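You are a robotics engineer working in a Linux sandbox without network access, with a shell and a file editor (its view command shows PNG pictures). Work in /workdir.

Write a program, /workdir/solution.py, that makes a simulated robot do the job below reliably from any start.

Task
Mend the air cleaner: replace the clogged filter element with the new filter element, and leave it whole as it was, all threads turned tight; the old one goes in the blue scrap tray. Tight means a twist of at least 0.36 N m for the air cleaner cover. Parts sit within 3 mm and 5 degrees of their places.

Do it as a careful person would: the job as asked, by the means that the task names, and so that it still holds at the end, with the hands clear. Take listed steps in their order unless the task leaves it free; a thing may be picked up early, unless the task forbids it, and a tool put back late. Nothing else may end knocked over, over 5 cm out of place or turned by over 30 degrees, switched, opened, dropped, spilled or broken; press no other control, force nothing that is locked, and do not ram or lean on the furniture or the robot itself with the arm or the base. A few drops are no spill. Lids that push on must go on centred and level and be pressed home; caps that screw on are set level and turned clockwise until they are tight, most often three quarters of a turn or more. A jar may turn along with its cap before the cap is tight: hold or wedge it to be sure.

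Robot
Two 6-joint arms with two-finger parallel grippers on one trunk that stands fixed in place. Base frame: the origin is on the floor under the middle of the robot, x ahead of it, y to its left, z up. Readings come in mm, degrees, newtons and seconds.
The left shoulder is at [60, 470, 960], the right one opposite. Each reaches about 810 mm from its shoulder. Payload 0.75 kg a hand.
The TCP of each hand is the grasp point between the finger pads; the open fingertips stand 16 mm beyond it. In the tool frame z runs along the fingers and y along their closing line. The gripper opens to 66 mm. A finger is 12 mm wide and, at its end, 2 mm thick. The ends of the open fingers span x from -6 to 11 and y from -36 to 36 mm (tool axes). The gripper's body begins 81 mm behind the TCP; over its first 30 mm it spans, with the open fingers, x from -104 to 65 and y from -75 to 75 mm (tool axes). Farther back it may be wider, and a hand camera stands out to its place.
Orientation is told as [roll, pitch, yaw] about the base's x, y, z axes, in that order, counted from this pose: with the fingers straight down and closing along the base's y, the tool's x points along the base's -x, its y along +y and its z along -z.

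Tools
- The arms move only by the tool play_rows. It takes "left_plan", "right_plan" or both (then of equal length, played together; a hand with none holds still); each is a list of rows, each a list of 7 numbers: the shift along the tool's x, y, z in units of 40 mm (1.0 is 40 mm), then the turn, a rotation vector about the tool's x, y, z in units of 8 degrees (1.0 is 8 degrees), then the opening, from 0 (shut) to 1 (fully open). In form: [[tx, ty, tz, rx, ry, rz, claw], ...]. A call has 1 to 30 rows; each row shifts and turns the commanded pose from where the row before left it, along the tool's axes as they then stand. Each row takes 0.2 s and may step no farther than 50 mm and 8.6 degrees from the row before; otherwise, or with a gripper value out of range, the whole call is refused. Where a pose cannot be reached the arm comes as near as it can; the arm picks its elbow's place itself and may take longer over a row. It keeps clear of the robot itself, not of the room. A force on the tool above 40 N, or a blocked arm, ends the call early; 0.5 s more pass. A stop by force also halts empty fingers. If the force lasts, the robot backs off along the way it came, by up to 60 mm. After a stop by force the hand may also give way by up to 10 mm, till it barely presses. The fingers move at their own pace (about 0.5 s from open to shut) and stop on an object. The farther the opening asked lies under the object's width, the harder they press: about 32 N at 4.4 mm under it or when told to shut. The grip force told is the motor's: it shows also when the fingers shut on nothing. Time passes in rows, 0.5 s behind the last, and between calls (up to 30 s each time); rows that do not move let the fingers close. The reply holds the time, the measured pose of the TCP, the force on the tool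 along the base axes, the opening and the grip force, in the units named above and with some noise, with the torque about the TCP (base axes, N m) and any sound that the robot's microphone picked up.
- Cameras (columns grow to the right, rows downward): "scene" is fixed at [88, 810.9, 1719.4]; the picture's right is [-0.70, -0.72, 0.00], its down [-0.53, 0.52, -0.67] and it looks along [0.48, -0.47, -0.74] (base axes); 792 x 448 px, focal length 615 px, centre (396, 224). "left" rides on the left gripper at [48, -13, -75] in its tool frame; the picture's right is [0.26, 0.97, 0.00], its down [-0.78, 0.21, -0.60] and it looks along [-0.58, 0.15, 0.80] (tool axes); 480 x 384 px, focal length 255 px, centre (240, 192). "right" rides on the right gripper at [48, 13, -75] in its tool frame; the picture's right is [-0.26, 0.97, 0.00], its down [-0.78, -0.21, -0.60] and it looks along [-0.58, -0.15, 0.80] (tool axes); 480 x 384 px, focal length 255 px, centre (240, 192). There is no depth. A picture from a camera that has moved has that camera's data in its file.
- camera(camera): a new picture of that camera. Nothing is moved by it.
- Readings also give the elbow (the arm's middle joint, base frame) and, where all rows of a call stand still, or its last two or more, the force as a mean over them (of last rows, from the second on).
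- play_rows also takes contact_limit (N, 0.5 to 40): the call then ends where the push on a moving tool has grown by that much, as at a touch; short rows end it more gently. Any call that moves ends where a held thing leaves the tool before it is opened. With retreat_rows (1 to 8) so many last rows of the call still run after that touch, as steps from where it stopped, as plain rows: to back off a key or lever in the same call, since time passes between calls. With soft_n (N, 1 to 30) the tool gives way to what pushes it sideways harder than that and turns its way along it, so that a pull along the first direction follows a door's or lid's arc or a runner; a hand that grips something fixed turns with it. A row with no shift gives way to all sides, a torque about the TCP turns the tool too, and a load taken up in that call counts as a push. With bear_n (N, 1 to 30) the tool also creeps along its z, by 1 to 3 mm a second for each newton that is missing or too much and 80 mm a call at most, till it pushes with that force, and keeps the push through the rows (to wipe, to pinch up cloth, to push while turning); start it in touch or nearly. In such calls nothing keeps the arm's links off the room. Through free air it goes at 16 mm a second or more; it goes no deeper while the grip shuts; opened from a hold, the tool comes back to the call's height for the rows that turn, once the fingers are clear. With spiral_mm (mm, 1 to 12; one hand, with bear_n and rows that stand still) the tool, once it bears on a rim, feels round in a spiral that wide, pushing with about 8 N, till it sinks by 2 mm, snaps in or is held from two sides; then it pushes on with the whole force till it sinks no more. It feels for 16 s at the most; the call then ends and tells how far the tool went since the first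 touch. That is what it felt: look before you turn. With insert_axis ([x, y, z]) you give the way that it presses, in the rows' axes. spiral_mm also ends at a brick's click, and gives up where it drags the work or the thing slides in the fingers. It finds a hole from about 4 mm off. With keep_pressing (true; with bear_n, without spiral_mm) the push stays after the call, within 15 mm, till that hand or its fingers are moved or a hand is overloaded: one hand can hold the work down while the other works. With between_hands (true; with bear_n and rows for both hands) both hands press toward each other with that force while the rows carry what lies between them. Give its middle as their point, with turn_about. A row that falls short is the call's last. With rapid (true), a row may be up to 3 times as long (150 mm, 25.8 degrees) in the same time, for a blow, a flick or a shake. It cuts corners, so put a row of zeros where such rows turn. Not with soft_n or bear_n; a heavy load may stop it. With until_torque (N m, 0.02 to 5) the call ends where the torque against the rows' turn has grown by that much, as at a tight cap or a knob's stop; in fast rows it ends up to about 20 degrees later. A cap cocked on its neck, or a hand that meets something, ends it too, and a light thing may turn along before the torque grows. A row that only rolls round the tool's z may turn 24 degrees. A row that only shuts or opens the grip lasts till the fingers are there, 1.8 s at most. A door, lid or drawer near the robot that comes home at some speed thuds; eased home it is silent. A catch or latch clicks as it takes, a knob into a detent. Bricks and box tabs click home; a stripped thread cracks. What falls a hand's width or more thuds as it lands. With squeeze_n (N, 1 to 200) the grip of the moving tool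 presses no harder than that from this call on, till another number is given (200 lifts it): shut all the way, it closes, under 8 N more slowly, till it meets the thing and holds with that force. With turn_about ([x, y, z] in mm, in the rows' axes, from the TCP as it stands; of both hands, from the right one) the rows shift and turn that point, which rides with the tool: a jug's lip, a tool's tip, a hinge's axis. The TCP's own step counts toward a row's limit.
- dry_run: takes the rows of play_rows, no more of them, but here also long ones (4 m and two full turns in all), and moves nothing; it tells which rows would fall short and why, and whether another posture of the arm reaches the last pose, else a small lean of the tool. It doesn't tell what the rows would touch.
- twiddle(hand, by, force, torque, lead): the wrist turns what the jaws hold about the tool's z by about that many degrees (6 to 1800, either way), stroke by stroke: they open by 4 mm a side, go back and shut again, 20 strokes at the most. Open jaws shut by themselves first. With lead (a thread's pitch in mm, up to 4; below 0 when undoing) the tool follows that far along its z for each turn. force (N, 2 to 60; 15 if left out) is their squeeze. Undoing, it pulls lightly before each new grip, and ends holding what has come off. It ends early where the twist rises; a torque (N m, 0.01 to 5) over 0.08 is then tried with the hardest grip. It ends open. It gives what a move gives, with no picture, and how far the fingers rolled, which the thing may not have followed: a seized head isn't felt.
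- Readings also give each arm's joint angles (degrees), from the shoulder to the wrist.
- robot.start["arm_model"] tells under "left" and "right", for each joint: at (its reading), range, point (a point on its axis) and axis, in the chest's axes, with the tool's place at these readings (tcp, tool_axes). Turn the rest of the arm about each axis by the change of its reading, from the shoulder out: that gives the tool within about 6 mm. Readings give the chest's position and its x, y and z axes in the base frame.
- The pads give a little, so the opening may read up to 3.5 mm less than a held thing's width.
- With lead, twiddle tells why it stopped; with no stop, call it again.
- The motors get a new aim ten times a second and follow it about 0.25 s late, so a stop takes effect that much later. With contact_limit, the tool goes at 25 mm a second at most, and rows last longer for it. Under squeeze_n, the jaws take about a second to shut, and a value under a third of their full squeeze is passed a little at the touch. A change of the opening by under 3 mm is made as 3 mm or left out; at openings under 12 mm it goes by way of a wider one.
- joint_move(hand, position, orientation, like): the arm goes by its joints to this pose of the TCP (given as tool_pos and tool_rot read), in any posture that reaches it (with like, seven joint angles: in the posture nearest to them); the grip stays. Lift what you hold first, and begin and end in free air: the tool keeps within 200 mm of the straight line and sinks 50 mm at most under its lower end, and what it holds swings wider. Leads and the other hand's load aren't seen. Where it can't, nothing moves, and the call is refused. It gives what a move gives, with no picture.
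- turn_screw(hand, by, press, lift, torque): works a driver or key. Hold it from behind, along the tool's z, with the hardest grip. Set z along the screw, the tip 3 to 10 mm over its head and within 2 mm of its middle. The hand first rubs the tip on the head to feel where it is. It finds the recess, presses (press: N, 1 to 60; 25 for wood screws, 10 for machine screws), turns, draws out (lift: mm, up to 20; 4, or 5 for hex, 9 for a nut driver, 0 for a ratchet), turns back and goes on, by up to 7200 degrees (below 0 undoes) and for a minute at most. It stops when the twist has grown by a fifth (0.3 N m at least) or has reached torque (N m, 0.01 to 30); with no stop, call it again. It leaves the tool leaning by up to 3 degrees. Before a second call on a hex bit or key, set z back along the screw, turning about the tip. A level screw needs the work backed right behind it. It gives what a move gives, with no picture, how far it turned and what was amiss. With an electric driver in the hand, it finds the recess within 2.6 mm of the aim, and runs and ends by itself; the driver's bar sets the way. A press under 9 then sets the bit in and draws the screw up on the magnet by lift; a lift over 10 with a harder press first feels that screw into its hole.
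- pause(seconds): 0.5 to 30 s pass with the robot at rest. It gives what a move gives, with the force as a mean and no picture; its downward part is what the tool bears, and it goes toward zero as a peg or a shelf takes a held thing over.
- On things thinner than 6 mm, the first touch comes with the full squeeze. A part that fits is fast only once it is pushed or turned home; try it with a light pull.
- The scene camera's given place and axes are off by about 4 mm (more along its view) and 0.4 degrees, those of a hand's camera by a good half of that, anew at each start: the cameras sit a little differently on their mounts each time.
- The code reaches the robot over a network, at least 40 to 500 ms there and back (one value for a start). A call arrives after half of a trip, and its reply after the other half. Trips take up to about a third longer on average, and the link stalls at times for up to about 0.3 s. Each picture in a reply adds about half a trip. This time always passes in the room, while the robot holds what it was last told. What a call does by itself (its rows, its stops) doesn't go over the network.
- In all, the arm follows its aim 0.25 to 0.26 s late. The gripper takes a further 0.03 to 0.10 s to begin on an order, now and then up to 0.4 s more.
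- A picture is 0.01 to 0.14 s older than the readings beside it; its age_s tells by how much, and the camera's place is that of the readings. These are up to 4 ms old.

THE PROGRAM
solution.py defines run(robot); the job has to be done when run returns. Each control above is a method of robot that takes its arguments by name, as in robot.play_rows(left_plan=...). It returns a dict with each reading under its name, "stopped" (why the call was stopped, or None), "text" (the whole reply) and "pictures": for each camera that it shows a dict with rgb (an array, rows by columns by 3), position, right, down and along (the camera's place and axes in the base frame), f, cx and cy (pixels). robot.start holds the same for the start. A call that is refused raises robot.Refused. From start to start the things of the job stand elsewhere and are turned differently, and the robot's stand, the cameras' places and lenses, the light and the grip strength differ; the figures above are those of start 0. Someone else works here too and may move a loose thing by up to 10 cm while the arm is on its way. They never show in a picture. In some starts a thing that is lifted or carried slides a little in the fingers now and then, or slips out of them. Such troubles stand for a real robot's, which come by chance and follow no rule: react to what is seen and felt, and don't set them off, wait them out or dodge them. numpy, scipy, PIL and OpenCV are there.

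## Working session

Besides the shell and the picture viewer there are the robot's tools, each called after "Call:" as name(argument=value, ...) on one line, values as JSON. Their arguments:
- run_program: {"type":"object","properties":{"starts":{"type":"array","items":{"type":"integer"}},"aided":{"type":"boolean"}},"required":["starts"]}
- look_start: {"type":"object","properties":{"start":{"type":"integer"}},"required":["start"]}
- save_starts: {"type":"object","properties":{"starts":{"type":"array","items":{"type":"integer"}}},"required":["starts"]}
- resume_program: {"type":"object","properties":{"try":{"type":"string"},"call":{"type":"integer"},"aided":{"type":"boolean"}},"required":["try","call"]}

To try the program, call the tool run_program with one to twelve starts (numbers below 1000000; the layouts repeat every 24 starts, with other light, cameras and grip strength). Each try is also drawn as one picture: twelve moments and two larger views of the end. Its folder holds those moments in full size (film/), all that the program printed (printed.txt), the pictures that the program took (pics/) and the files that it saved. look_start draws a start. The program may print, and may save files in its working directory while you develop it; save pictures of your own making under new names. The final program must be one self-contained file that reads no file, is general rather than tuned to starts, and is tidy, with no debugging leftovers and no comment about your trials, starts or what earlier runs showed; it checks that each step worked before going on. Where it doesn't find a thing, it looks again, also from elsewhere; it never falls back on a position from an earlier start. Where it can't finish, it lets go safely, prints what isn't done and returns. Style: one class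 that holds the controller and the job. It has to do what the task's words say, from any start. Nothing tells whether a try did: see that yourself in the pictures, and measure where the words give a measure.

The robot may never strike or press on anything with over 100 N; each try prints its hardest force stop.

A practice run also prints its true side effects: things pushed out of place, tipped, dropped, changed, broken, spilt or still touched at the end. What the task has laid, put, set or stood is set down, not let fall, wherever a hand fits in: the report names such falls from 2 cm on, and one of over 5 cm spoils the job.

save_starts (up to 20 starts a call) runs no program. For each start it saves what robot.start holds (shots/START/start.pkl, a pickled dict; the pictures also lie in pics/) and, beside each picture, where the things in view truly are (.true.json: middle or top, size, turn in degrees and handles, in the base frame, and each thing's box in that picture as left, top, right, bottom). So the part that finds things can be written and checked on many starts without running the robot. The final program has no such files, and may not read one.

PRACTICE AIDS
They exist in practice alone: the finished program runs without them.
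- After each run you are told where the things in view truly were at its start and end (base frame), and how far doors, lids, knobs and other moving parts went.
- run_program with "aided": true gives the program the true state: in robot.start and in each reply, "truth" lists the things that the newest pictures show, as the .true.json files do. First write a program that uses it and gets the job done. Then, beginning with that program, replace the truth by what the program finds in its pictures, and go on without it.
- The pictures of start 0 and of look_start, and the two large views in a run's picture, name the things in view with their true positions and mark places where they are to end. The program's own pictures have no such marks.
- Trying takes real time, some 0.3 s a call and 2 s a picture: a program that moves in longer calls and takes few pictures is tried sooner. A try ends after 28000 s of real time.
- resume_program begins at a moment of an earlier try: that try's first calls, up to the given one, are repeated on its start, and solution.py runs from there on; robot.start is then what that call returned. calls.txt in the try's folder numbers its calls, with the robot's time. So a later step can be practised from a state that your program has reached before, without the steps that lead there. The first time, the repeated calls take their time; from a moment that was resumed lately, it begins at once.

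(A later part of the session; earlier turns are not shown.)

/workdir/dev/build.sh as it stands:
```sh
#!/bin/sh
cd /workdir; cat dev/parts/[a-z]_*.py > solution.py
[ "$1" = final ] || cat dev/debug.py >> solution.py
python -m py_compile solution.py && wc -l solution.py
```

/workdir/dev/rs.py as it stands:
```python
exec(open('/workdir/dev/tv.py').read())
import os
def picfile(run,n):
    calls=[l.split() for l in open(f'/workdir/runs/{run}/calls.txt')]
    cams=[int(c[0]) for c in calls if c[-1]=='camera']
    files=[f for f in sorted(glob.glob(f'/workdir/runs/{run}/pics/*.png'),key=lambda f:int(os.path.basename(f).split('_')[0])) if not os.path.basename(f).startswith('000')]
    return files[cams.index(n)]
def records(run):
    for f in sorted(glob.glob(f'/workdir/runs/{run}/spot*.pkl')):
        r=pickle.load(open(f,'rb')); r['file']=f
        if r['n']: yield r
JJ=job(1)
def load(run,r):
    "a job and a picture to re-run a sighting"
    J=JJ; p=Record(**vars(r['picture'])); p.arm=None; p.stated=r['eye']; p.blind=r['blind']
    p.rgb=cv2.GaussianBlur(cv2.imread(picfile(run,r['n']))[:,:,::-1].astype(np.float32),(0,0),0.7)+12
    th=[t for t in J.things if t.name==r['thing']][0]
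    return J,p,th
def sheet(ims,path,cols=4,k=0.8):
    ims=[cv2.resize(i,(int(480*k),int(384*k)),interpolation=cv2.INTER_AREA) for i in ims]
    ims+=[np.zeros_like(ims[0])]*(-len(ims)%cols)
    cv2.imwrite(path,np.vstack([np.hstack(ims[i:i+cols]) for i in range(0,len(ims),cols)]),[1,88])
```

View /workdir/runs/022_start0/film.png

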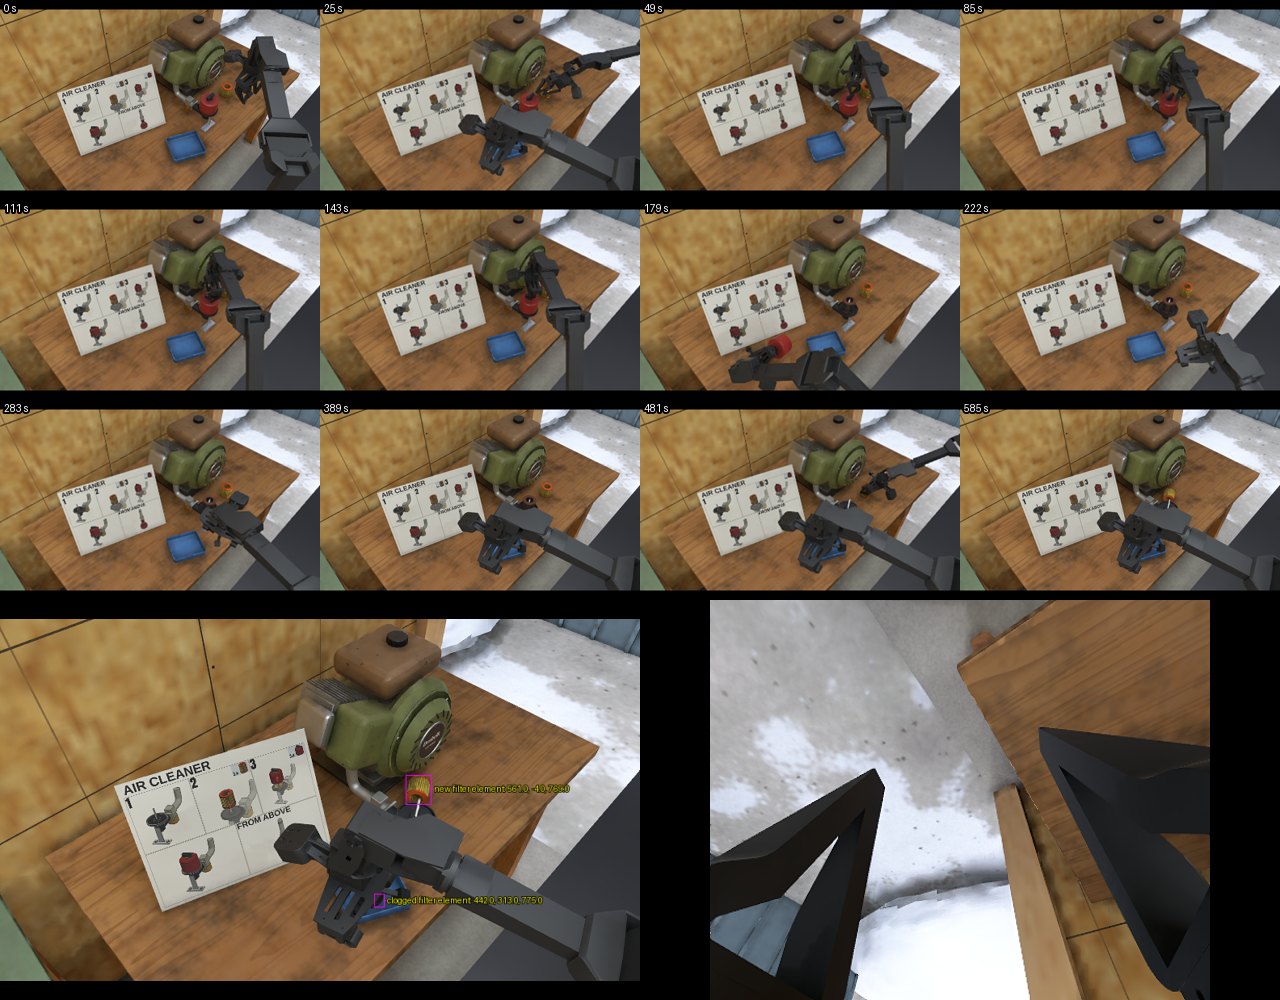

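View /workdir/runs/022_start2/film.png

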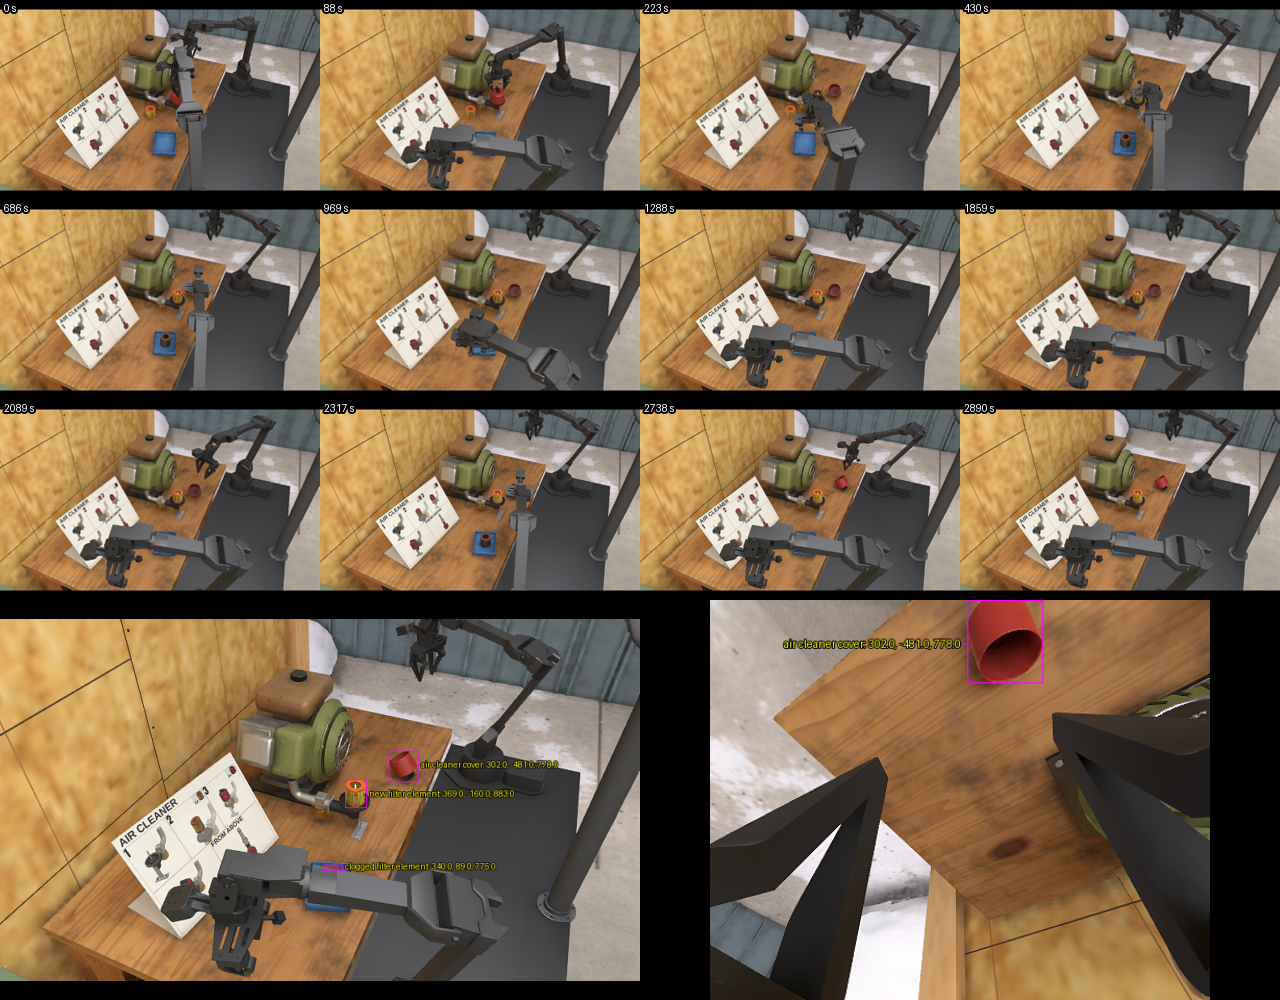

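View /workdir/runs/022_start4/film.png

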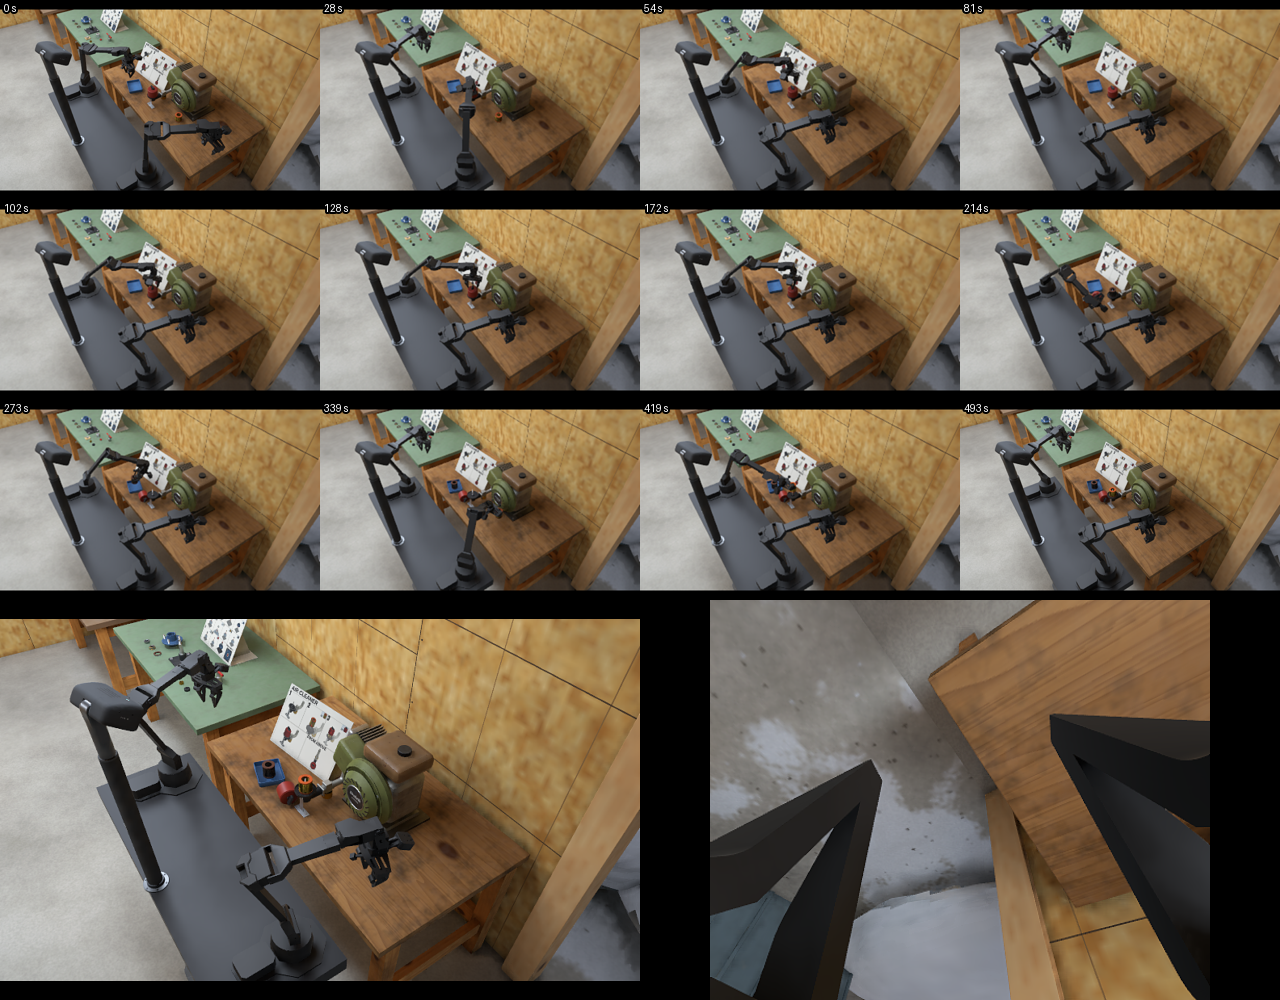

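```bash
cd /workdir/runs; grep -nE "^(SEE [0-9]+ cover|STEP|TOUCH|HOLD)|shut" 022_start2/out.txt | awk '/LAID cover/{f=1} f' | grep -v " none" | cut -c1-190 | head -90; cat ../dev/t3.py
```

```text
161:STEP LAID cover [-0.  -0.8  0.5]
172:SEE 148 cover [ -70.  -197.9  -68.2] top [ -16.  -235.8  -68. ] tilt [ 46.9 -32.9] yaw -114 m 0.64 s 0.64 n 52 y 0.00 sd [ 0.9  1.1  3.2  6.2  5.4 12.3]
191:  164 l shut/pick/scrap_old_element/scrap_ol t238 [ 1.4 -1.2 45.2] err [ 0.6 -1.   0.7 -0.1  0.1 -0.1] trim [ 0.7 -0.9 -1.6] j7 -14 F [-2.4, 8.0, 2.0] Tz 0.04 w 56.2 12.6
211:HOLD True [-1.6 -0.6 47.9] change [-0.2 -0.2  3.4  0.3 -1.4 -1. ]
226:HOLD True [-3.4 -1.  48.6] change [ 0.4 -0.   0.7 -0.3  1.8 -0.8]
242:TOUCH -0.6
267:  217 l shut/pick/fit_new_element t294 [143.7  79.2 -65.8] err [ 1.6  0.6  0.7  0.1 -0.   0.3] trim [ 1.1  1.3 -2.1] j7 -9 F [-8.9, 13.2, 4.4] Tz 0.01 w 56.2 12.9
286:HOLD True [ 1.5 -0.2 45.9] change [-0.6  0.2  0.5  0.1 -2.9 -0. ]
303:HOLD True [ 1.9 -0.2 45.8] change [ 0.1  0.2 -0.2 -0.3 -0.1  0.2]
310:TOUCH 3.1
318:STEP LAID new element [-0.4  0.7  0.5]
352:  277 l shut/pick/fit_new_element/fit_new_el t382 [205.5 546.  -78.6] err [1.4 0.1 1.2 0.  0.1 0.1] trim [2.  3.7 1.6] j7 137 F [-8.2, -0.9, 3.3] Tz 0.2 w 55.8 12.7
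362:HOLD True [-1.  -0.1 45.7] change [ 1.1 -1.2  0.6  1.   0.4  1. ]
374:HOLD True [-0.9 -0.1 45.6] change [ 0.   0.2 -0.1 -0.1 -0.  -0.1]
392:TOUCH -1.1
440:SEE 338 cover [  22.7  174.2 -222.1] top [  21.2  177.2 -156.1] tilt [-1.2  2.6] yaw -4 m 0.66 s 0.60 n 54 y 0.00 sd [1.3 2.5 7.8 1.6 4.3 3.9]
444:SEE 340 cover [  17.5  210.7 -226.2] top [  19.1  214.5 -160.3] tilt [1.4 3.3] yaw 34 m 0.73 s 0.59 n 56 y 0.00 sd [1.5 2.6 4.6 1.2 3.4 2.9]
448:SEE 342 cover [ -36.1 -237.9 -104.8] top [ -35.3 -237.3  -38.8] tilt [0.7 0.5] yaw 102 m 0.83 s 0.46 n 39 y 0.00 sd [ 4.8  4.6 19.3  2.   7.3  5.4]
483:SEE 362 cover [ -80.6 -206.8  -58.8] top [ -14.8 -203.2  -62. ] tilt [57.1  3.1] yaw 162 m 0.70 s 0.70 n 57 y 0.00 sd [ 2.   1.2  3.2  2.3  6.2 10. ]
495:SEE 370 cover [ 36.1  -3.3 -70.5] top [35.3 -3.  -4.5] tilt [-0.7  0.3] yaw 115 m 0.64 s 0.49 n 49 y 0.00 sd [1.6 1.4 2.3 1.  2.4 1.8]
496:SEE 370 cover [ 37.9  -4.6 -71.7] top [35.6 -2.5 -5.8] tilt [-2.   1.9] yaw 68 m 0.66 s 0.44 n 44 y 0.00 sd [1.8 1.6 2.1 1.2 3.  2.2]
504:SEE 375 cover [ -41.1 -214.8  -93.5] top [ -40.3 -214.   -27.5] tilt [0.7 0.7] yaw 3 m 0.74 s 0.41 n 35 y 0.00 sd [ 3.5  2.2 23.8  2.   9.9  8.6]
514:STEP put_cover_on
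537:SEE 396 cover [  15.3  213.4 -220.3] top [  14.5  215.6 -154.4] tilt [-0.7  2. ] yaw 41 m 0.70 s 0.52 n 49 y 0.00 sd [2.1 3.9 5.9 1.4 3.8 3. ]
541:SEE 398 cover [ -35.6 -245.8 -107. ] top [ -34.6 -245.   -41. ] tilt [0.9 0.7] yaw 101 m 0.85 s 0.49 n 41 y 0.00 sd [ 4.8  4.5 19.5  2.3 11.9  7.9]
576:SEE 418 cover [ -81.  -206.4  -58.4] top [ -15.2 -202.4  -61.7] tilt [57.1  3.5] yaw 148 m 0.70 s 0.70 n 57 y 0.00 sd [2.  1.2 3.3 2.2 5.8 9.4]
589:SEE 426 cover [ 37.9  -3.7 -73.2] top [35.6 -1.8 -7.3] tilt [-2.   1.6] yaw 76 m 0.70 s 0.48 n 48 y 0.00 sd [1.5 1.4 2.  1.1 2.8 2.3]
597:SEE 431 cover [ -36.  -237.2 -106.3] top [ -34.1 -235.3  -40.4] tilt [1.6 1.7] yaw 121 m 0.68 s 0.48 n 41 y 0.00 sd [ 3.5  1.9 24.4  1.9  5.4  5. ]
607:STEP put_cover_on
630:SEE 452 cover [  11.9  217.2 -213.1] top [  10.   217.2 -147.1] tilt [-1.6  0. ] yaw 48 m 0.68 s 0.46 n 44 y 0.00 sd [2.6 4.7 7.5 1.4 4.3 3.1]
634:SEE 454 cover [ -35.7 -245.6 -106.4] top [ -35.  -245.1  -40.5] tilt [0.6 0.5] yaw 109 m 0.87 s 0.48 n 40 y 0.00 sd [ 4.9  4.6 19.6  2.1  8.3  5.9]
669:SEE 474 cover [ -80.5 -206.9  -59.2] top [ -14.7 -203.2  -62.4] tilt [57.1  3.2] yaw 134 m 0.67 s 0.67 n 54 y 0.00 sd [2.  1.2 3.3 2.1 5.5 8.8]
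678:SEE 479 cover [ -23.2 -215.3  -78.9] top [ -30.8 -280.8  -81.2] tilt [ -6.6 -56.9] yaw 16 m 0.63 s 0.63 n 52 y 0.00 sd [ 0.9  1.4  3.2  8.   2.1 11.6]
709:SEE 489 cover [ -29.5 -252.7 -116.9] top [ -29.7 -252.   -50.9] tilt [-0.2  0.6] yaw 151 m 0.65 s 0.41 n 35 y 0.00 sd [ 3.6  2.1 25.1  1.9  6.3  6.1]
725:SEE 501 cover [  24.3  173.9 -220.4] top [  22.5  176.3 -154.5] tilt [-1.6  2.1] yaw -6 m 0.62 s 0.56 n 50 y 0.00 sd [1.5 2.4 7.5 1.5 4.1 3.8]
729:SEE 503 cover [  17.4  210.9 -227. ] top [  19.   213.8 -161.1] tilt [1.4 2.5] yaw 32 m 0.74 s 0.57 n 54 y 0.00 sd [1.4 2.8 4.8 1.2 3.6 2.8]
733:SEE 505 cover [ -35.6 -249.8 -107.7] top [ -34.7 -249.   -41.7] tilt [0.8 0.7] yaw 109 m 0.85 s 0.48 n 40 y 0.00 sd [ 4.7  4.6 19.5  2.1  8.8  6.1]
770:SEE 527 cover [ 35.   -2.6 -69.9] top [34.9 -1.3 -3.9] tilt [-0.   1.1] yaw 123 m 0.68 s 0.53 n 52 y 0.00 sd [1.5 1.3 2.2 0.9 1.7 1.4]
771:SEE 527 cover [ 34.6  -1.3 -67.9] top [32.5 -2.1 -1.9] tilt [-1.8 -0.7] yaw 89 m 0.67 s 0.45 n 45 y 0.00 sd [1.5 1.5 2.5 0.9 3.4 2.5]
779:SEE 532 cover [ -41.3 -212.7  -92.5] top [ -41.2 -212.1  -26.5] tilt [0.1 0.5] yaw 25 m 0.79 s 0.44 n 37 y 0.00 sd [ 3.5  2.2 23.3  2.  10.6  8.6]
789:STEP put_cover_on
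808:SEE 551 cover [  22.3  173.4 -219.6] top [  21.   176.9 -153.7] tilt [-1.1  3.1] yaw -2 m 0.70 s 0.62 n 56 y 0.00 sd [1.5 2.4 7.4 1.5 4.  3.8]
812:SEE 553 cover [  11.   217.3 -211.1] top [   9.   217.3 -145.1] tilt [-1.8  0. ] yaw 47 m 0.72 s 0.49 n 47 y 0.00 sd [2.4 4.7 7.6 1.4 3.9 2.9]
816:SEE 555 cover [ -35.5 -250.1 -108.1] top [ -34.8 -249.8  -42.1] tilt [0.6 0.2] yaw 106 m 0.84 s 0.45 n 38 y 0.00 sd [ 4.8  4.5 19.4  2.1  8.2  5.8]
851:SEE 575 cover [ -79.3 -207.5  -59.1] top [ -13.6 -203.3  -62.7] tilt [57.1  3.7] yaw 132 m 0.72 s 0.72 n 58 y 0.00 sd [2.  1.2 3.2 2.  5.5 8.7]
860:SEE 580 cover [ -23.3 -214.5  -78.3] top [ -31.2 -279.9  -80.3] tilt [ -6.9 -56.9] yaw 168 m 0.64 s 0.64 n 53 y 0.00 sd [0.9 1.4 3.2 5.7 1.9 8.3]
888:SEE 589 cover [ -32.5 -203.   -68.9] top [  -9.5 -264.8  -70. ] tilt [ 20.  -53.7] yaw -162 m 0.64 s 0.64 n 54 y 0.00 sd [ 1.6  1.8  3.4  5.9  2.4 12.9]
915:SEE 595 cover [ -75.5 -253.2  -44.8] top [ -47.7 -193.4  -46.2] tilt [24.1 51.9] yaw -44 m 0.63 s 0.52 n 39 y 0.00 sd [0.4 0.7 1.1 7.9 1.8 3.3]
929:SEE 604 cover [  22.5  174.7 -217.9] top [  20.8  177.3 -151.9] tilt [-1.6  2.3] yaw -11 m 0.62 s 0.56 n 50 y 0.00 sd [1.5 2.4 7.4 1.5 3.9 3.8]
933:SEE 606 cover [  15.   214.8 -217.7] top [  13.5  215.9 -151.8] tilt [-1.3  1. ] yaw 38 m 0.71 s 0.48 n 46 y 0.00 sd [2.  4.1 6.2 1.7 4.2 2.9]
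937:SEE 608 cover [ -32.4 -264.1 -112.6] top [ -31.3 -264.3  -46.6] tilt [ 0.9 -0.2] yaw 53 m 0.85 s 0.40 n 34 y 0.00 sd [ 4.9  4.8 20.   2.3 11.7  7.8]
974:SEE 630 cover [ 35.9  -3.2 -71.1] top [35.5 -3.3 -5.1] tilt [-0.4 -0. ] yaw 116 m 0.64 s 0.49 n 49 y 0.00 sd [1.6 1.5 2.4 0.9 2.2 1.6]
975:SEE 630 cover [ 34.3  -2.5 -67.7] top [32.5 -3.8 -1.8] tilt [-1.5 -1.2] yaw 97 m 0.75 s 0.50 n 50 y 0.00 sd [1.5 1.5 2.6 0.9 2.  1.6]
983:SEE 635 cover [ -36.1 -235.3 -108.2] top [ -35.6 -234.6  -42.2] tilt [0.4 0.6] yaw 24 m 0.74 s 0.41 n 35 y 0.00 sd [ 3.5  2.2 23.6  2.  10.6  9. ]
993:STEP put_cover_on
1016:SEE 656 cover [   9.9  218.6 -208.4] top [   7.9  217.6 -142.4] tilt [-1.7 -0.9] yaw 48 m 0.67 s 0.45 n 43 y 0.00 sd [2.6 5.  8.  1.4 4.5 3.2]
1020:SEE 658 cover [ -36.5 -242.3 -107.2] top [ -36.1 -240.7  -41.2] tilt [0.4 1.4] yaw 105 m 0.87 s 0.48 n 40 y 0.00 sd [ 4.8  4.3 19.1  1.9  7.9  5.7]
1057:SEE 680 cover [ 36.6  -4.1 -71. ] top [36.7 -2.1 -5. ] tilt [0.1 1.8] yaw 125 m 0.65 s 0.52 n 51 y 0.00 sd [1.4 1.3 2.  1.  2.2 1.7]
1058:SEE 680 cover [ 37.4  -2.9 -69.5] top [34.2 -2.8 -3.6] tilt [-2.8  0.1] yaw 86 m 0.67 s 0.44 n 45 y 0.00 sd [1.8 1.5 2.1 1.  2.9 1.8]
1066:SEE 685 cover [ -36.3 -237.5 -107.3] top [ -34.5 -235.4  -41.3] tilt [1.5 1.8] yaw 129 m 0.68 s 0.49 n 42 y 0.00 sd [ 3.6  1.9 24.3  1.9  6.5  6. ]
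1076:STEP put_cover_on
1095:SEE 704 cover [  21.6  174.5 -221.1] top [  20.3  178.1 -155.2] tilt [-1.2  3.2] yaw -4 m 0.68 s 0.60 n 54 y 0.00 sd [1.5 2.4 7.1 1.4 3.8 3.6]
1099:SEE 706 cover [  15.7  213.6 -220.5] top [  15.   215.8 -154.6] tilt [-0.6  1.9] yaw 38 m 0.69 s 0.47 n 45 y 0.00 sd [2.1 4.1 6.3 1.6 4.1 2.9]
1103:SEE 708 cover [ -36.2 -240.2 -104.7] top [ -35.3 -239.5  -38.7] tilt [0.8 0.6] yaw 95 m 0.90 s 0.51 n 43 y 0.00 sd [ 4.8  4.5 19.1  1.9  5.7  4.5]
1138:SEE 728 cover [ -79.3 -207.   -59.3] top [ -13.5 -203.3  -63.1] tilt [57.1  3.3] yaw -144 m 0.68 s 0.68 n 55 y 0.00 sd [2.  1.2 3.2 2.1 6.  9.4]
1147:SEE 733 cover [ -22.7 -214.7  -77.9] top [ -31.3 -280.1  -80.4] tilt [ -7.5 -56.8] yaw 165 m 0.64 s 0.64 n 54 y 0.00 sd [1.  1.4 3.2 6.7 1.9 9.7]
1175:SEE 742 cover [ -32.9 -202.7  -67.3] top [  -9.5 -264.3  -69.5] tilt [ 20.4 -53.5] yaw -162 m 0.62 s 0.62 n 54 y 0.00 sd [ 1.6  1.8  3.5  4.1  2.2 10.2]
1177:SEE 742 cover [ -75.3 -197.7  -63.7] top [ -14.4 -222.8  -66.2] tilt [ 52.9 -21.8] yaw 107 m 0.63 s 0.63 n 52 y 0.00 sd [ 0.8  1.4  1.9  5.2  2.1 11.7]
1216:SEE 757 cover [  21.7  173.6 -219.6] top [  20.3  176.7 -153.7] tilt [-1.3  2.7] yaw -6 m 0.62 s 0.57 n 51 y 0.00 sd [1.5 2.4 7.6 1.5 4.3 3.9]
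1220:SEE 759 cover [   6.1  219.7 -203.9] top [   4.3  219.1 -138. ] tilt [-1.6 -0.5] yaw 54 m 0.70 s 0.46 n 44 y 0.00 sd [2.6 5.3 8.6 1.3 4.  2.9]
1224:SEE 761 cover [ -36.  -232.8 -102.2] top [ -35.8 -232.7  -36.2] tilt [0.2 0.1] yaw 110 m 0.84 s 0.45 n 38 y 0.00 sd [ 4.8  4.5 19.   2.1  8.5  6. ]
1233:SEE 768 cover [ -13.  -292.7 -114. ] top [ -13.5 -291.2  -48. ] tilt [-0.5  1.3] yaw 126 m 0.63 s 0.36 n 31 y 0.00 sd [0.9 1.2 5.  1.8 4.4 1.2]
1242:SEE 774 cover [ -68.6 -243.4  -73.1] top [ -38.8 -184.7  -76.6] tilt [25.9 51. ] yaw 176 m 0.71 s 0.37 n 29 y 0.00 sd [ 0.9  0.9  1.2 11.7  1.6  3.9]
1260:SEE 776 cover [ -71.3 -247.8  -70.4] top [ -40.5 -189.5  -73. ] tilt [26.7 50.6] yaw -163 m 0.69 s 0.66 n 53 y 0.00 sd [0.5 0.4 1.2 3.7 9.5 9.4]
1262:SEE 776 cover [ -80.8 -241.6  -71.7] top [ -29.6 -199.9  -73.2] tilt [44.4 36.2] yaw -161 m 0.64 s 0.56 n 45 y 0.00 sd [0.5 0.3 1.4 1.8 6.2 5.6]
1300:SEE 788 cover [  20.9  175.4 -219.1] top [  19.7  178.6 -153.2] tilt [-1.   2.8] yaw -7 m 0.64 s 0.58 n 52 y 0.00 sd [1.5 2.4 7.8 1.5 4.1 3.8]
1304:SEE 790 cover [   7.4  221.6 -204.3] top [   5.6  220.  -138.3] tilt [-1.5 -1.3] yaw 59 m 0.69 s 0.46 n 44 y 0.00 sd [2.4 4.6 7.6 1.2 3.9 2.7]
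1308:SEE 792 cover [ -35.8 -250.7 -109.1] top [ -34.6 -250.   -43.1] tilt [1.  0.6] yaw 104 m 0.83 s 0.46 n 39 y 0.00 sd [ 4.9  4.7 19.8  2.3 12.2  8.1]
1318:SEE 799 cover [ -19.8 -205.7  -71.6] top [ -39.1 -268.7  -68.7] tilt [-16.7 -54.8] yaw -26 m 0.65 s 0.65 n 54 y 0.00 sd [0.9 1.  2.  7.3 1.6 8.1]
1340:STEP put_cover_on
1358:SEE 814 cover [  20.3  174.1 -220.8] top [  19.2  177.6 -154.9] tilt [-1.   3.1] yaw -5 m 0.66 s 0.59 n 53 y 0.00 sd [1.5 2.5 7.3 1.4 3.8 3.7]
1362:SEE 816 cover [  10.   217.8 -210.7] top [   8.5  218.2 -144.7] tilt [-1.4  0.3] yaw 52 m 0.65 s 0.43 n 41 y 0.00 sd [2.8 5.3 8.3 1.4 4.3 2.7]
1366:SEE 818 cover [ -36.2 -235.1 -103.7] top [ -35.9 -233.9  -37.7] tilt [0.3 1. ] yaw 101 m 0.88 s 0.50 n 42 y 0.00 sd [ 4.7  4.3 19.   1.9 10.2  6.9]
1401:SEE 838 cover [ -79.9 -206.6  -58.3] top [ -14.1 -202.5  -61.8] tilt [57.1  3.5] yaw 121 m 0.68 s 0.68 n 55 y 0.00 sd [2.  1.2 3.2 2.  5.5 8.6]
1413:SEE 846 cover [ 37.3  -4.3 -72. ] top [35.5 -2.6 -6. ] tilt [-1.6  1.5] yaw 108 m 0.62 s 0.46 n 46 y 0.00 sd [1.6 1.4 2.2 0.9 2.2 1.6]
1414:SEE 846 cover [ 34.1  -2.7 -67.2] top [32.1 -3.5 -1.2] tilt [-1.8 -0.7] yaw 100 m 0.71 s 0.47 n 47 y 0.00 sd [1.5 1.4 2.5 0.9 2.2 1.7]
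1419:SEE 848 cover [ -63.2 -235.9  -77.7] top [ -22.7 -183.9  -77.9] tilt [35.2 45.2] yaw 143 m 0.73 s 0.59 n 47 y 0.00 sd [ 1.4  1.6  3.4 10.9  2.1  5.1]
1428:SEE 853 cover [ -13.9 -207.3  -71.7] top [ -45.8 -265.1  -71.4] tilt [-27.6 -50.2] yaw 152 m 0.65 s 0.65 n 53 y 0.00 sd [0.7 1.2 2.8 8.6 1.6 5.7]
1447:SEE 856 cover [ -48.1 -172.7  -81.6] top [ -54.3 -238.4  -80.6] tilt [ -5.4 -57. ] yaw 179 m 0.70 s 0.44 n 35 y 0.00 sd [0.5 0.9 1.6 4.1 5.9 0.9]
1449:SEE 856 cover [ -52.8 -185.6  -47.1] top [ -43.6 -250.9  -44.7] tilt [  8.  -56.7] yaw -142 m 0.85 s 0.44 n 35 y 0.00 sd [0.8 1.3 3.7 4.3 4.3 0.6]
exec(open('/workdir/dev/rs.py').read())
ims=[]
for a in sys.argv[1:]:
    run,ns=a.split(':'); R=list(records(run))
    for n in map(int,ns.split(',')):
        rs=[r for r in R if r['n']==n]; good=[r for r in rs if r['seen'] is not None]
        if not rs:
            im=cv2.imread(picfile(run,n))
        else:
            r=(good or rs)[0]; J,p,th=load(run,r)
            im=draw(J,p,[(th,r['seen'])] if good else [])
        cv2.putText(im,f"{run[4:]} {n}",(5,20),0,.7,(0,255,255),2); ims.append(im)
sheet(ims,'/workdir/dev/a.jpg',min(3,len(ims)) if len(ims)!=4 else 2,1.0)
```

```bash
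cd /workdir/dev; cat rs.py; python t3.py 022_start2:148,362,479,776,853,856 2>&1 | tail -3
```

```text
exec(open('/workdir/dev/tv.py').read())
import os
def picfile(run,n):
    calls=[l.split() for l in open(f'/workdir/runs/{run}/calls.txt')]
    cams=[int(c[0]) for c in calls if c[-1]=='camera']
    files=[f for f in sorted(glob.glob(f'/workdir/runs/{run}/pics/*.png'),key=lambda f:int(os.path.basename(f).split('_')[0])) if not os.path.basename(f).startswith('000')]
    return files[cams.index(n)]
def records(run):
    for f in sorted(glob.glob(f'/workdir/runs/{run}/spot*.pkl')):
        r=pickle.load(open(f,'rb')); r['file']=f
        if r['n']: yield r
JJ=job(1)
def load(run,r):
    "a job and a picture to re-run a sighting"
    J=JJ; p=Record(**vars(r['picture'])); p.arm=None; p.stated=r['eye']; p.blind=r['blind']
    p.rgb=cv2.GaussianBlur(cv2.imread(picfile(run,r['n']))[:,:,::-1].astype(np.float32),(0,0),0.7)+12
    th=[t for t in J.things if t.name==r['thing']][0]
    return J,p,th
def sheet(ims,path,cols=4,k=0.8):
    ims=[cv2.resize(i,(int(480*k),int(384*k)),interpolation=cv2.INTER_AREA) for i in ims]
    ims+=[np.zeros_like(ims[0])]*(-len(ims)%cols)
    cv2.imwrite(path,np.vstack([np.hstack(ims[i:i+cols]) for i in range(0,len(ims),cols)]),[1,88])
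```

View /workdir/dev/a.jpg

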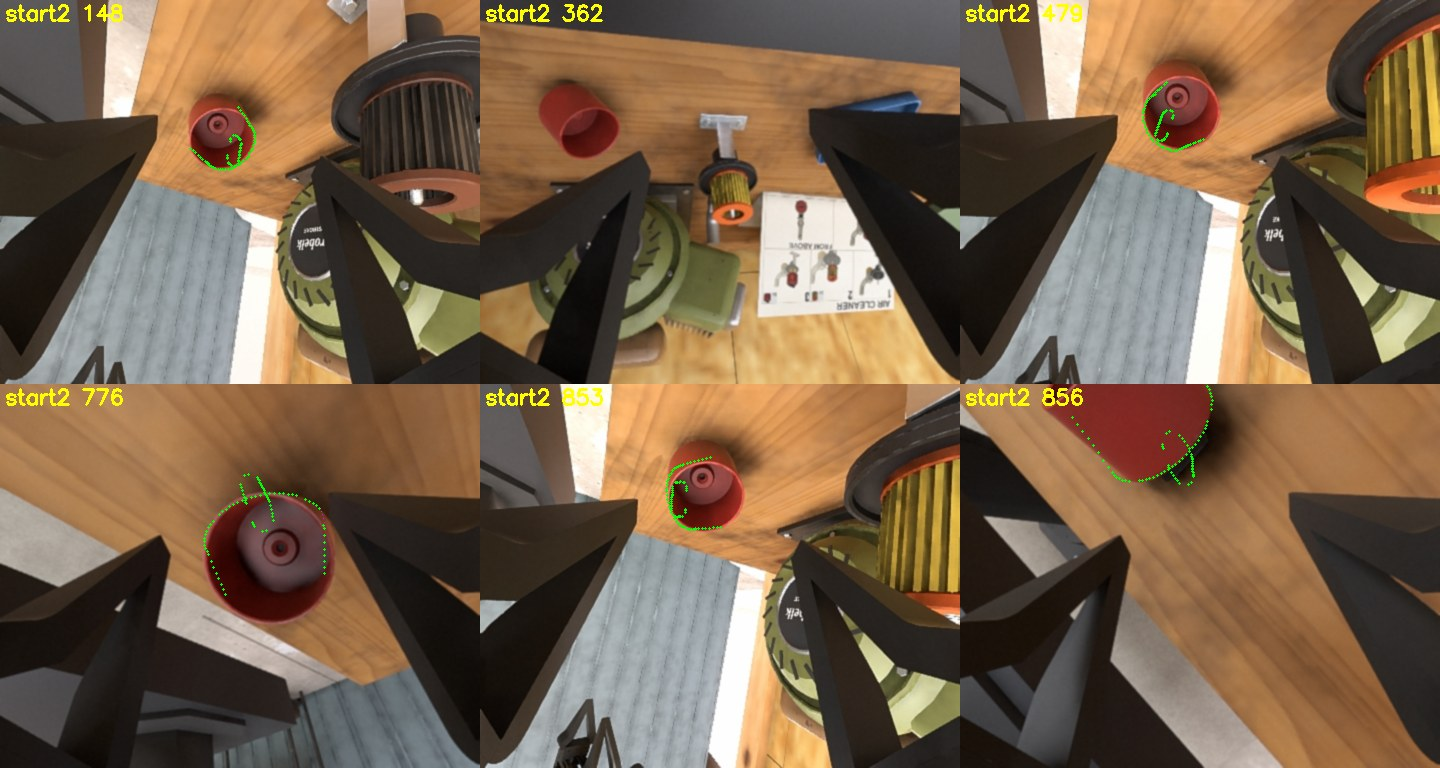

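```bash
cd /workdir; dev/build.sh >/dev/null; diff dev/good_019.py solution.py | cut -c1-150
```

```text
42a43
> FALLEN_GRIP = 88.0
99a101,104
> def lies(place):
>     return place[2, 2] < 0.5
> 
> 
115,117c120,122
<         self.cover = Record(name="cover", edges=self.cover_edges(), colour=RED, radius=41,
<                             height=66, symmetry=180, yaws=np.arange(0, 180, 20),
<                             grip=WING_GRIP, width=11.3, squeeze=200)
---
>         self.cover = Record(name="cover", edges=self.cover_edges(False), colour=RED, radius=41,
>                             height=66, symmetry=180, yaws=np.arange(0, 180, 20), squeeze=200,
>                             grip=WING_GRIP, width=11.3, fallen_edges=self.cover_edges(True))
175c180,181
<     def cover_edges(self):
---
>     def cover_edges(self, fallen):
>         """On its side the cover shows its mouth, and its wing may stand any way."""
180,181c186,187
<         return np.concatenate([self.rim(36, 66, 90, 51), self.rim(41, 62, 51, -12), *wall,
<                                wing[~on_hub]])
---
>         ends = self.rim(41, 3, 0, -90) if fallen else wing[~on_hub]
>         return np.concatenate([self.rim(36, 66, 90, 51), self.rim(41, 62, 51, -12), *wall, ends])
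194a201,206
>     def is_fallen_cover(self, thing, place):
>         return thing is self.cover and lies(place)
> 
>     def shape(self, thing, place):
>         return thing.fallen_edges if self.is_fallen_cover(thing, place) else thing.edges
> 
288c300
<         edges = thing.edges[::2]
---
>         edges = self.shape(thing, turns[0])[::2]
349c361
<         swell = 0.0
---
>         shape, swell = self.shape(thing, guess), 0.0
351c363
<             edges = thing.edges[self.on_outline(thing.edges, seen[:3, :3], origin(seen)[None])[0]]
---
>             edges = shape[self.on_outline(shape, seen[:3, :3], origin(seen)[None])[0]]
532a545,546
>         if self.is_fallen_cover(thing, thing.pose):
>             return -3.5 < excess < 38
548c562
<         rows = [(0, 2000, -2000, 2000, self.bench, 0), (-500, 190, -2000, 2000, 835, 0)]
---
>         rows = [(0, 2000, -2000, 2000, self.bench, 0), (-500, 182, -2000, 2000, 835, 0)]
598c612
<         """The cost of tool poses: awkward joints, a stretched arm and crowding."""
---
>         """The cost of tool poses: awkward joints, a stretched or folded arm, and crowding."""
601,602c615,617
<         cost = np.abs(twist) / 40 + np.abs(roll) / 200 + (np.maximum(span - 565, 0) / 25) ** 2
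<         possible = ((span < REACH + 1) & (span > 210) & (shoulder > 13) & (np.abs(twist) < 80)
---
>         cost = (np.abs(twist) / 40 + np.abs(roll) / 200 + (np.maximum(span - 565, 0) / 25) ** 2
>                 + (np.maximum(215 - span, 0) / 15) ** 2)
>         possible = ((span < REACH + 1) & (span > 135) & (shoulder > 13) & (np.abs(twist) < 80)
628a644,646
>     def by_distance(self, point):
>         return sorted(self.arms, key=lambda arm: norm(arm.shoulder - point))
> 
671,672c689,691
<         leans, flips = grid(np.arange(0, 71, 7.5), [0, 180, -180]).T
<         grasps = along(Z, thing.grip) @ about(-Y, leans) @ DOWN @ about(Z, flips)
---
>         leans, flips = grid(np.arange(0, 91 if lies(thing.pose) else 71, 7.5), [0, 180, -180]).T
>         grip = FALLEN_GRIP if self.is_fallen_cover(thing, thing.pose) else thing.grip
>         grasps = along(Z, grip) @ about(-Y, leans) @ DOWN @ about(Z, flips)
674c693,699
<         if thing is self.cover:
---
>         tilts = [0]
>         if lies(thing.pose):
>             # It may be left so little tilted that it rocks upright or, failing that, still lying.
>             tilts = [0] if exact else [0, 12, 24, 90]
>             if thing is not self.cover:
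>                 sides = np.r_[spins, along(Z, thing.height) @ about(X, 180) @ spins]
>         elif thing is self.cover:
676,678c701,702
<         elif thing.pose[2, 2] < 0.5:
<             sides = np.r_[spins, along(Z, thing.height) @ about(X, 180) @ spins]
<         rests = (np.array(rests)[:, None] @ spins).reshape(-1, 4, 4)
---
>         tilted = along(X, thing.radius) @ about(Y, tilts) @ along(X, -thing.radius)
>         rests = (np.array(rests)[:, None, None] @ spins[:, None] @ tilted).reshape(-1, 4, 4)
688a713
>             leaving += 100 * (1 - rests[:, 2, 2, None])
712c737,740
<         for spot, cost in self.free_spots(thing, self.arms):
---
>         spots = self.free_spots(thing, self.arms)
>         if lies(place):
>             spots += self.free_spots(thing, self.by_distance(origin(place))[:1])
>         for spot, cost in spots:
765,767c793,795
<         """Whether a fitted element has the colours of this one: the new one is the yellower."""
<         held = any(thing is arm.load for arm in self.arms)
<         if held or thing is self.cover or thing is self.tray:
---
>         """Check a fit that another thing might give as well, by the colours within it."""
>         fallen = self.is_fallen_cover(thing, fit.pose)
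>         if not (fallen or thing is self.old or thing is self.new):
771,773c799,811
<         rgb = fit.picture.rgb[mask > fit.picture.blind]
<         fit.yellow = np.percentile(np.log(rgb[:, 1] / rgb[:, 2]), 75)
<         return (fit.yellow > 0.43) == (thing is self.new)
---
>         logs = np.log(fit.picture.rgb[mask > fit.picture.blind])
>         if fallen:
>             return np.percentile(logs @ RED, 25) > 0.3 and self.wing_is_ahead(fit)
>         yellow = np.percentile(logs[:, 1] - logs[:, 2], 75) > 0.43
>         return yellow == (thing is self.new) or any(thing is arm.load for arm in self.arms)
> 
>     def wing_is_ahead(self, fit):
>         """Whether a fallen cover's black wing is at the fitted end; if unseen, it faces away."""
>         ends = self.pixels(fit.picture, apply(fit.seen, np.outer([73, 79, 85, -4, -10, -16], Z)))
>         rgb = self.sample(fit.picture.rgb, ends)
>         black = (rgb.max(1) < 130) & (rgb[:, 0] < 1.4 * rgb[:, 2])
>         black &= self.sample(fit.picture.blind, ends) == 0
>         return black[:3].sum() + (fit.seen[:3, 2] @ origin(fit.seen) > 0) > black[3:].sum()
786a825
>                 headings = np.arange(0, 360 if thing is self.cover else 180, 12)
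788,790c827
<             if thing is self.old or thing is self.new:
<                 ways.append((places + thing.radius * Z,
<                              about(Z, np.arange(0, 180, 12)) @ about(Y, 90)))
---
>                 ways.append((places + thing.radius * Z, about(Z, headings) @ about(Y, 90)))
893c930
<             for arm in sorted(self.arms, key=lambda arm: norm(arm.shoulder - middle)):
---
>             for arm in self.by_distance(middle):
986a1024
>                 thing.lost = True
999a1038
>             thing.lost = True
1154c1193
<         self.near, far = sorted(self.arms, key=lambda arm: norm(arm.shoulder - self.seat))
---
>         self.near, far = self.by_distance(self.seat)
1301c1340
<         if f: s.say('SEE', n, thing.name, s.rel(origin(f.pose)), 'top', s.rel(origin(f.pose @ along(Z, thing.height))), 'tilt', np.degrees(f.pose[:2
---
>         if f: s.say('SEE', n, thing.name, s.rel(origin(f.pose)), 'top', s.rel(origin(f.pose @ along(Z, thing.height))), 'tilt', np.degrees(f.pose[:2
```

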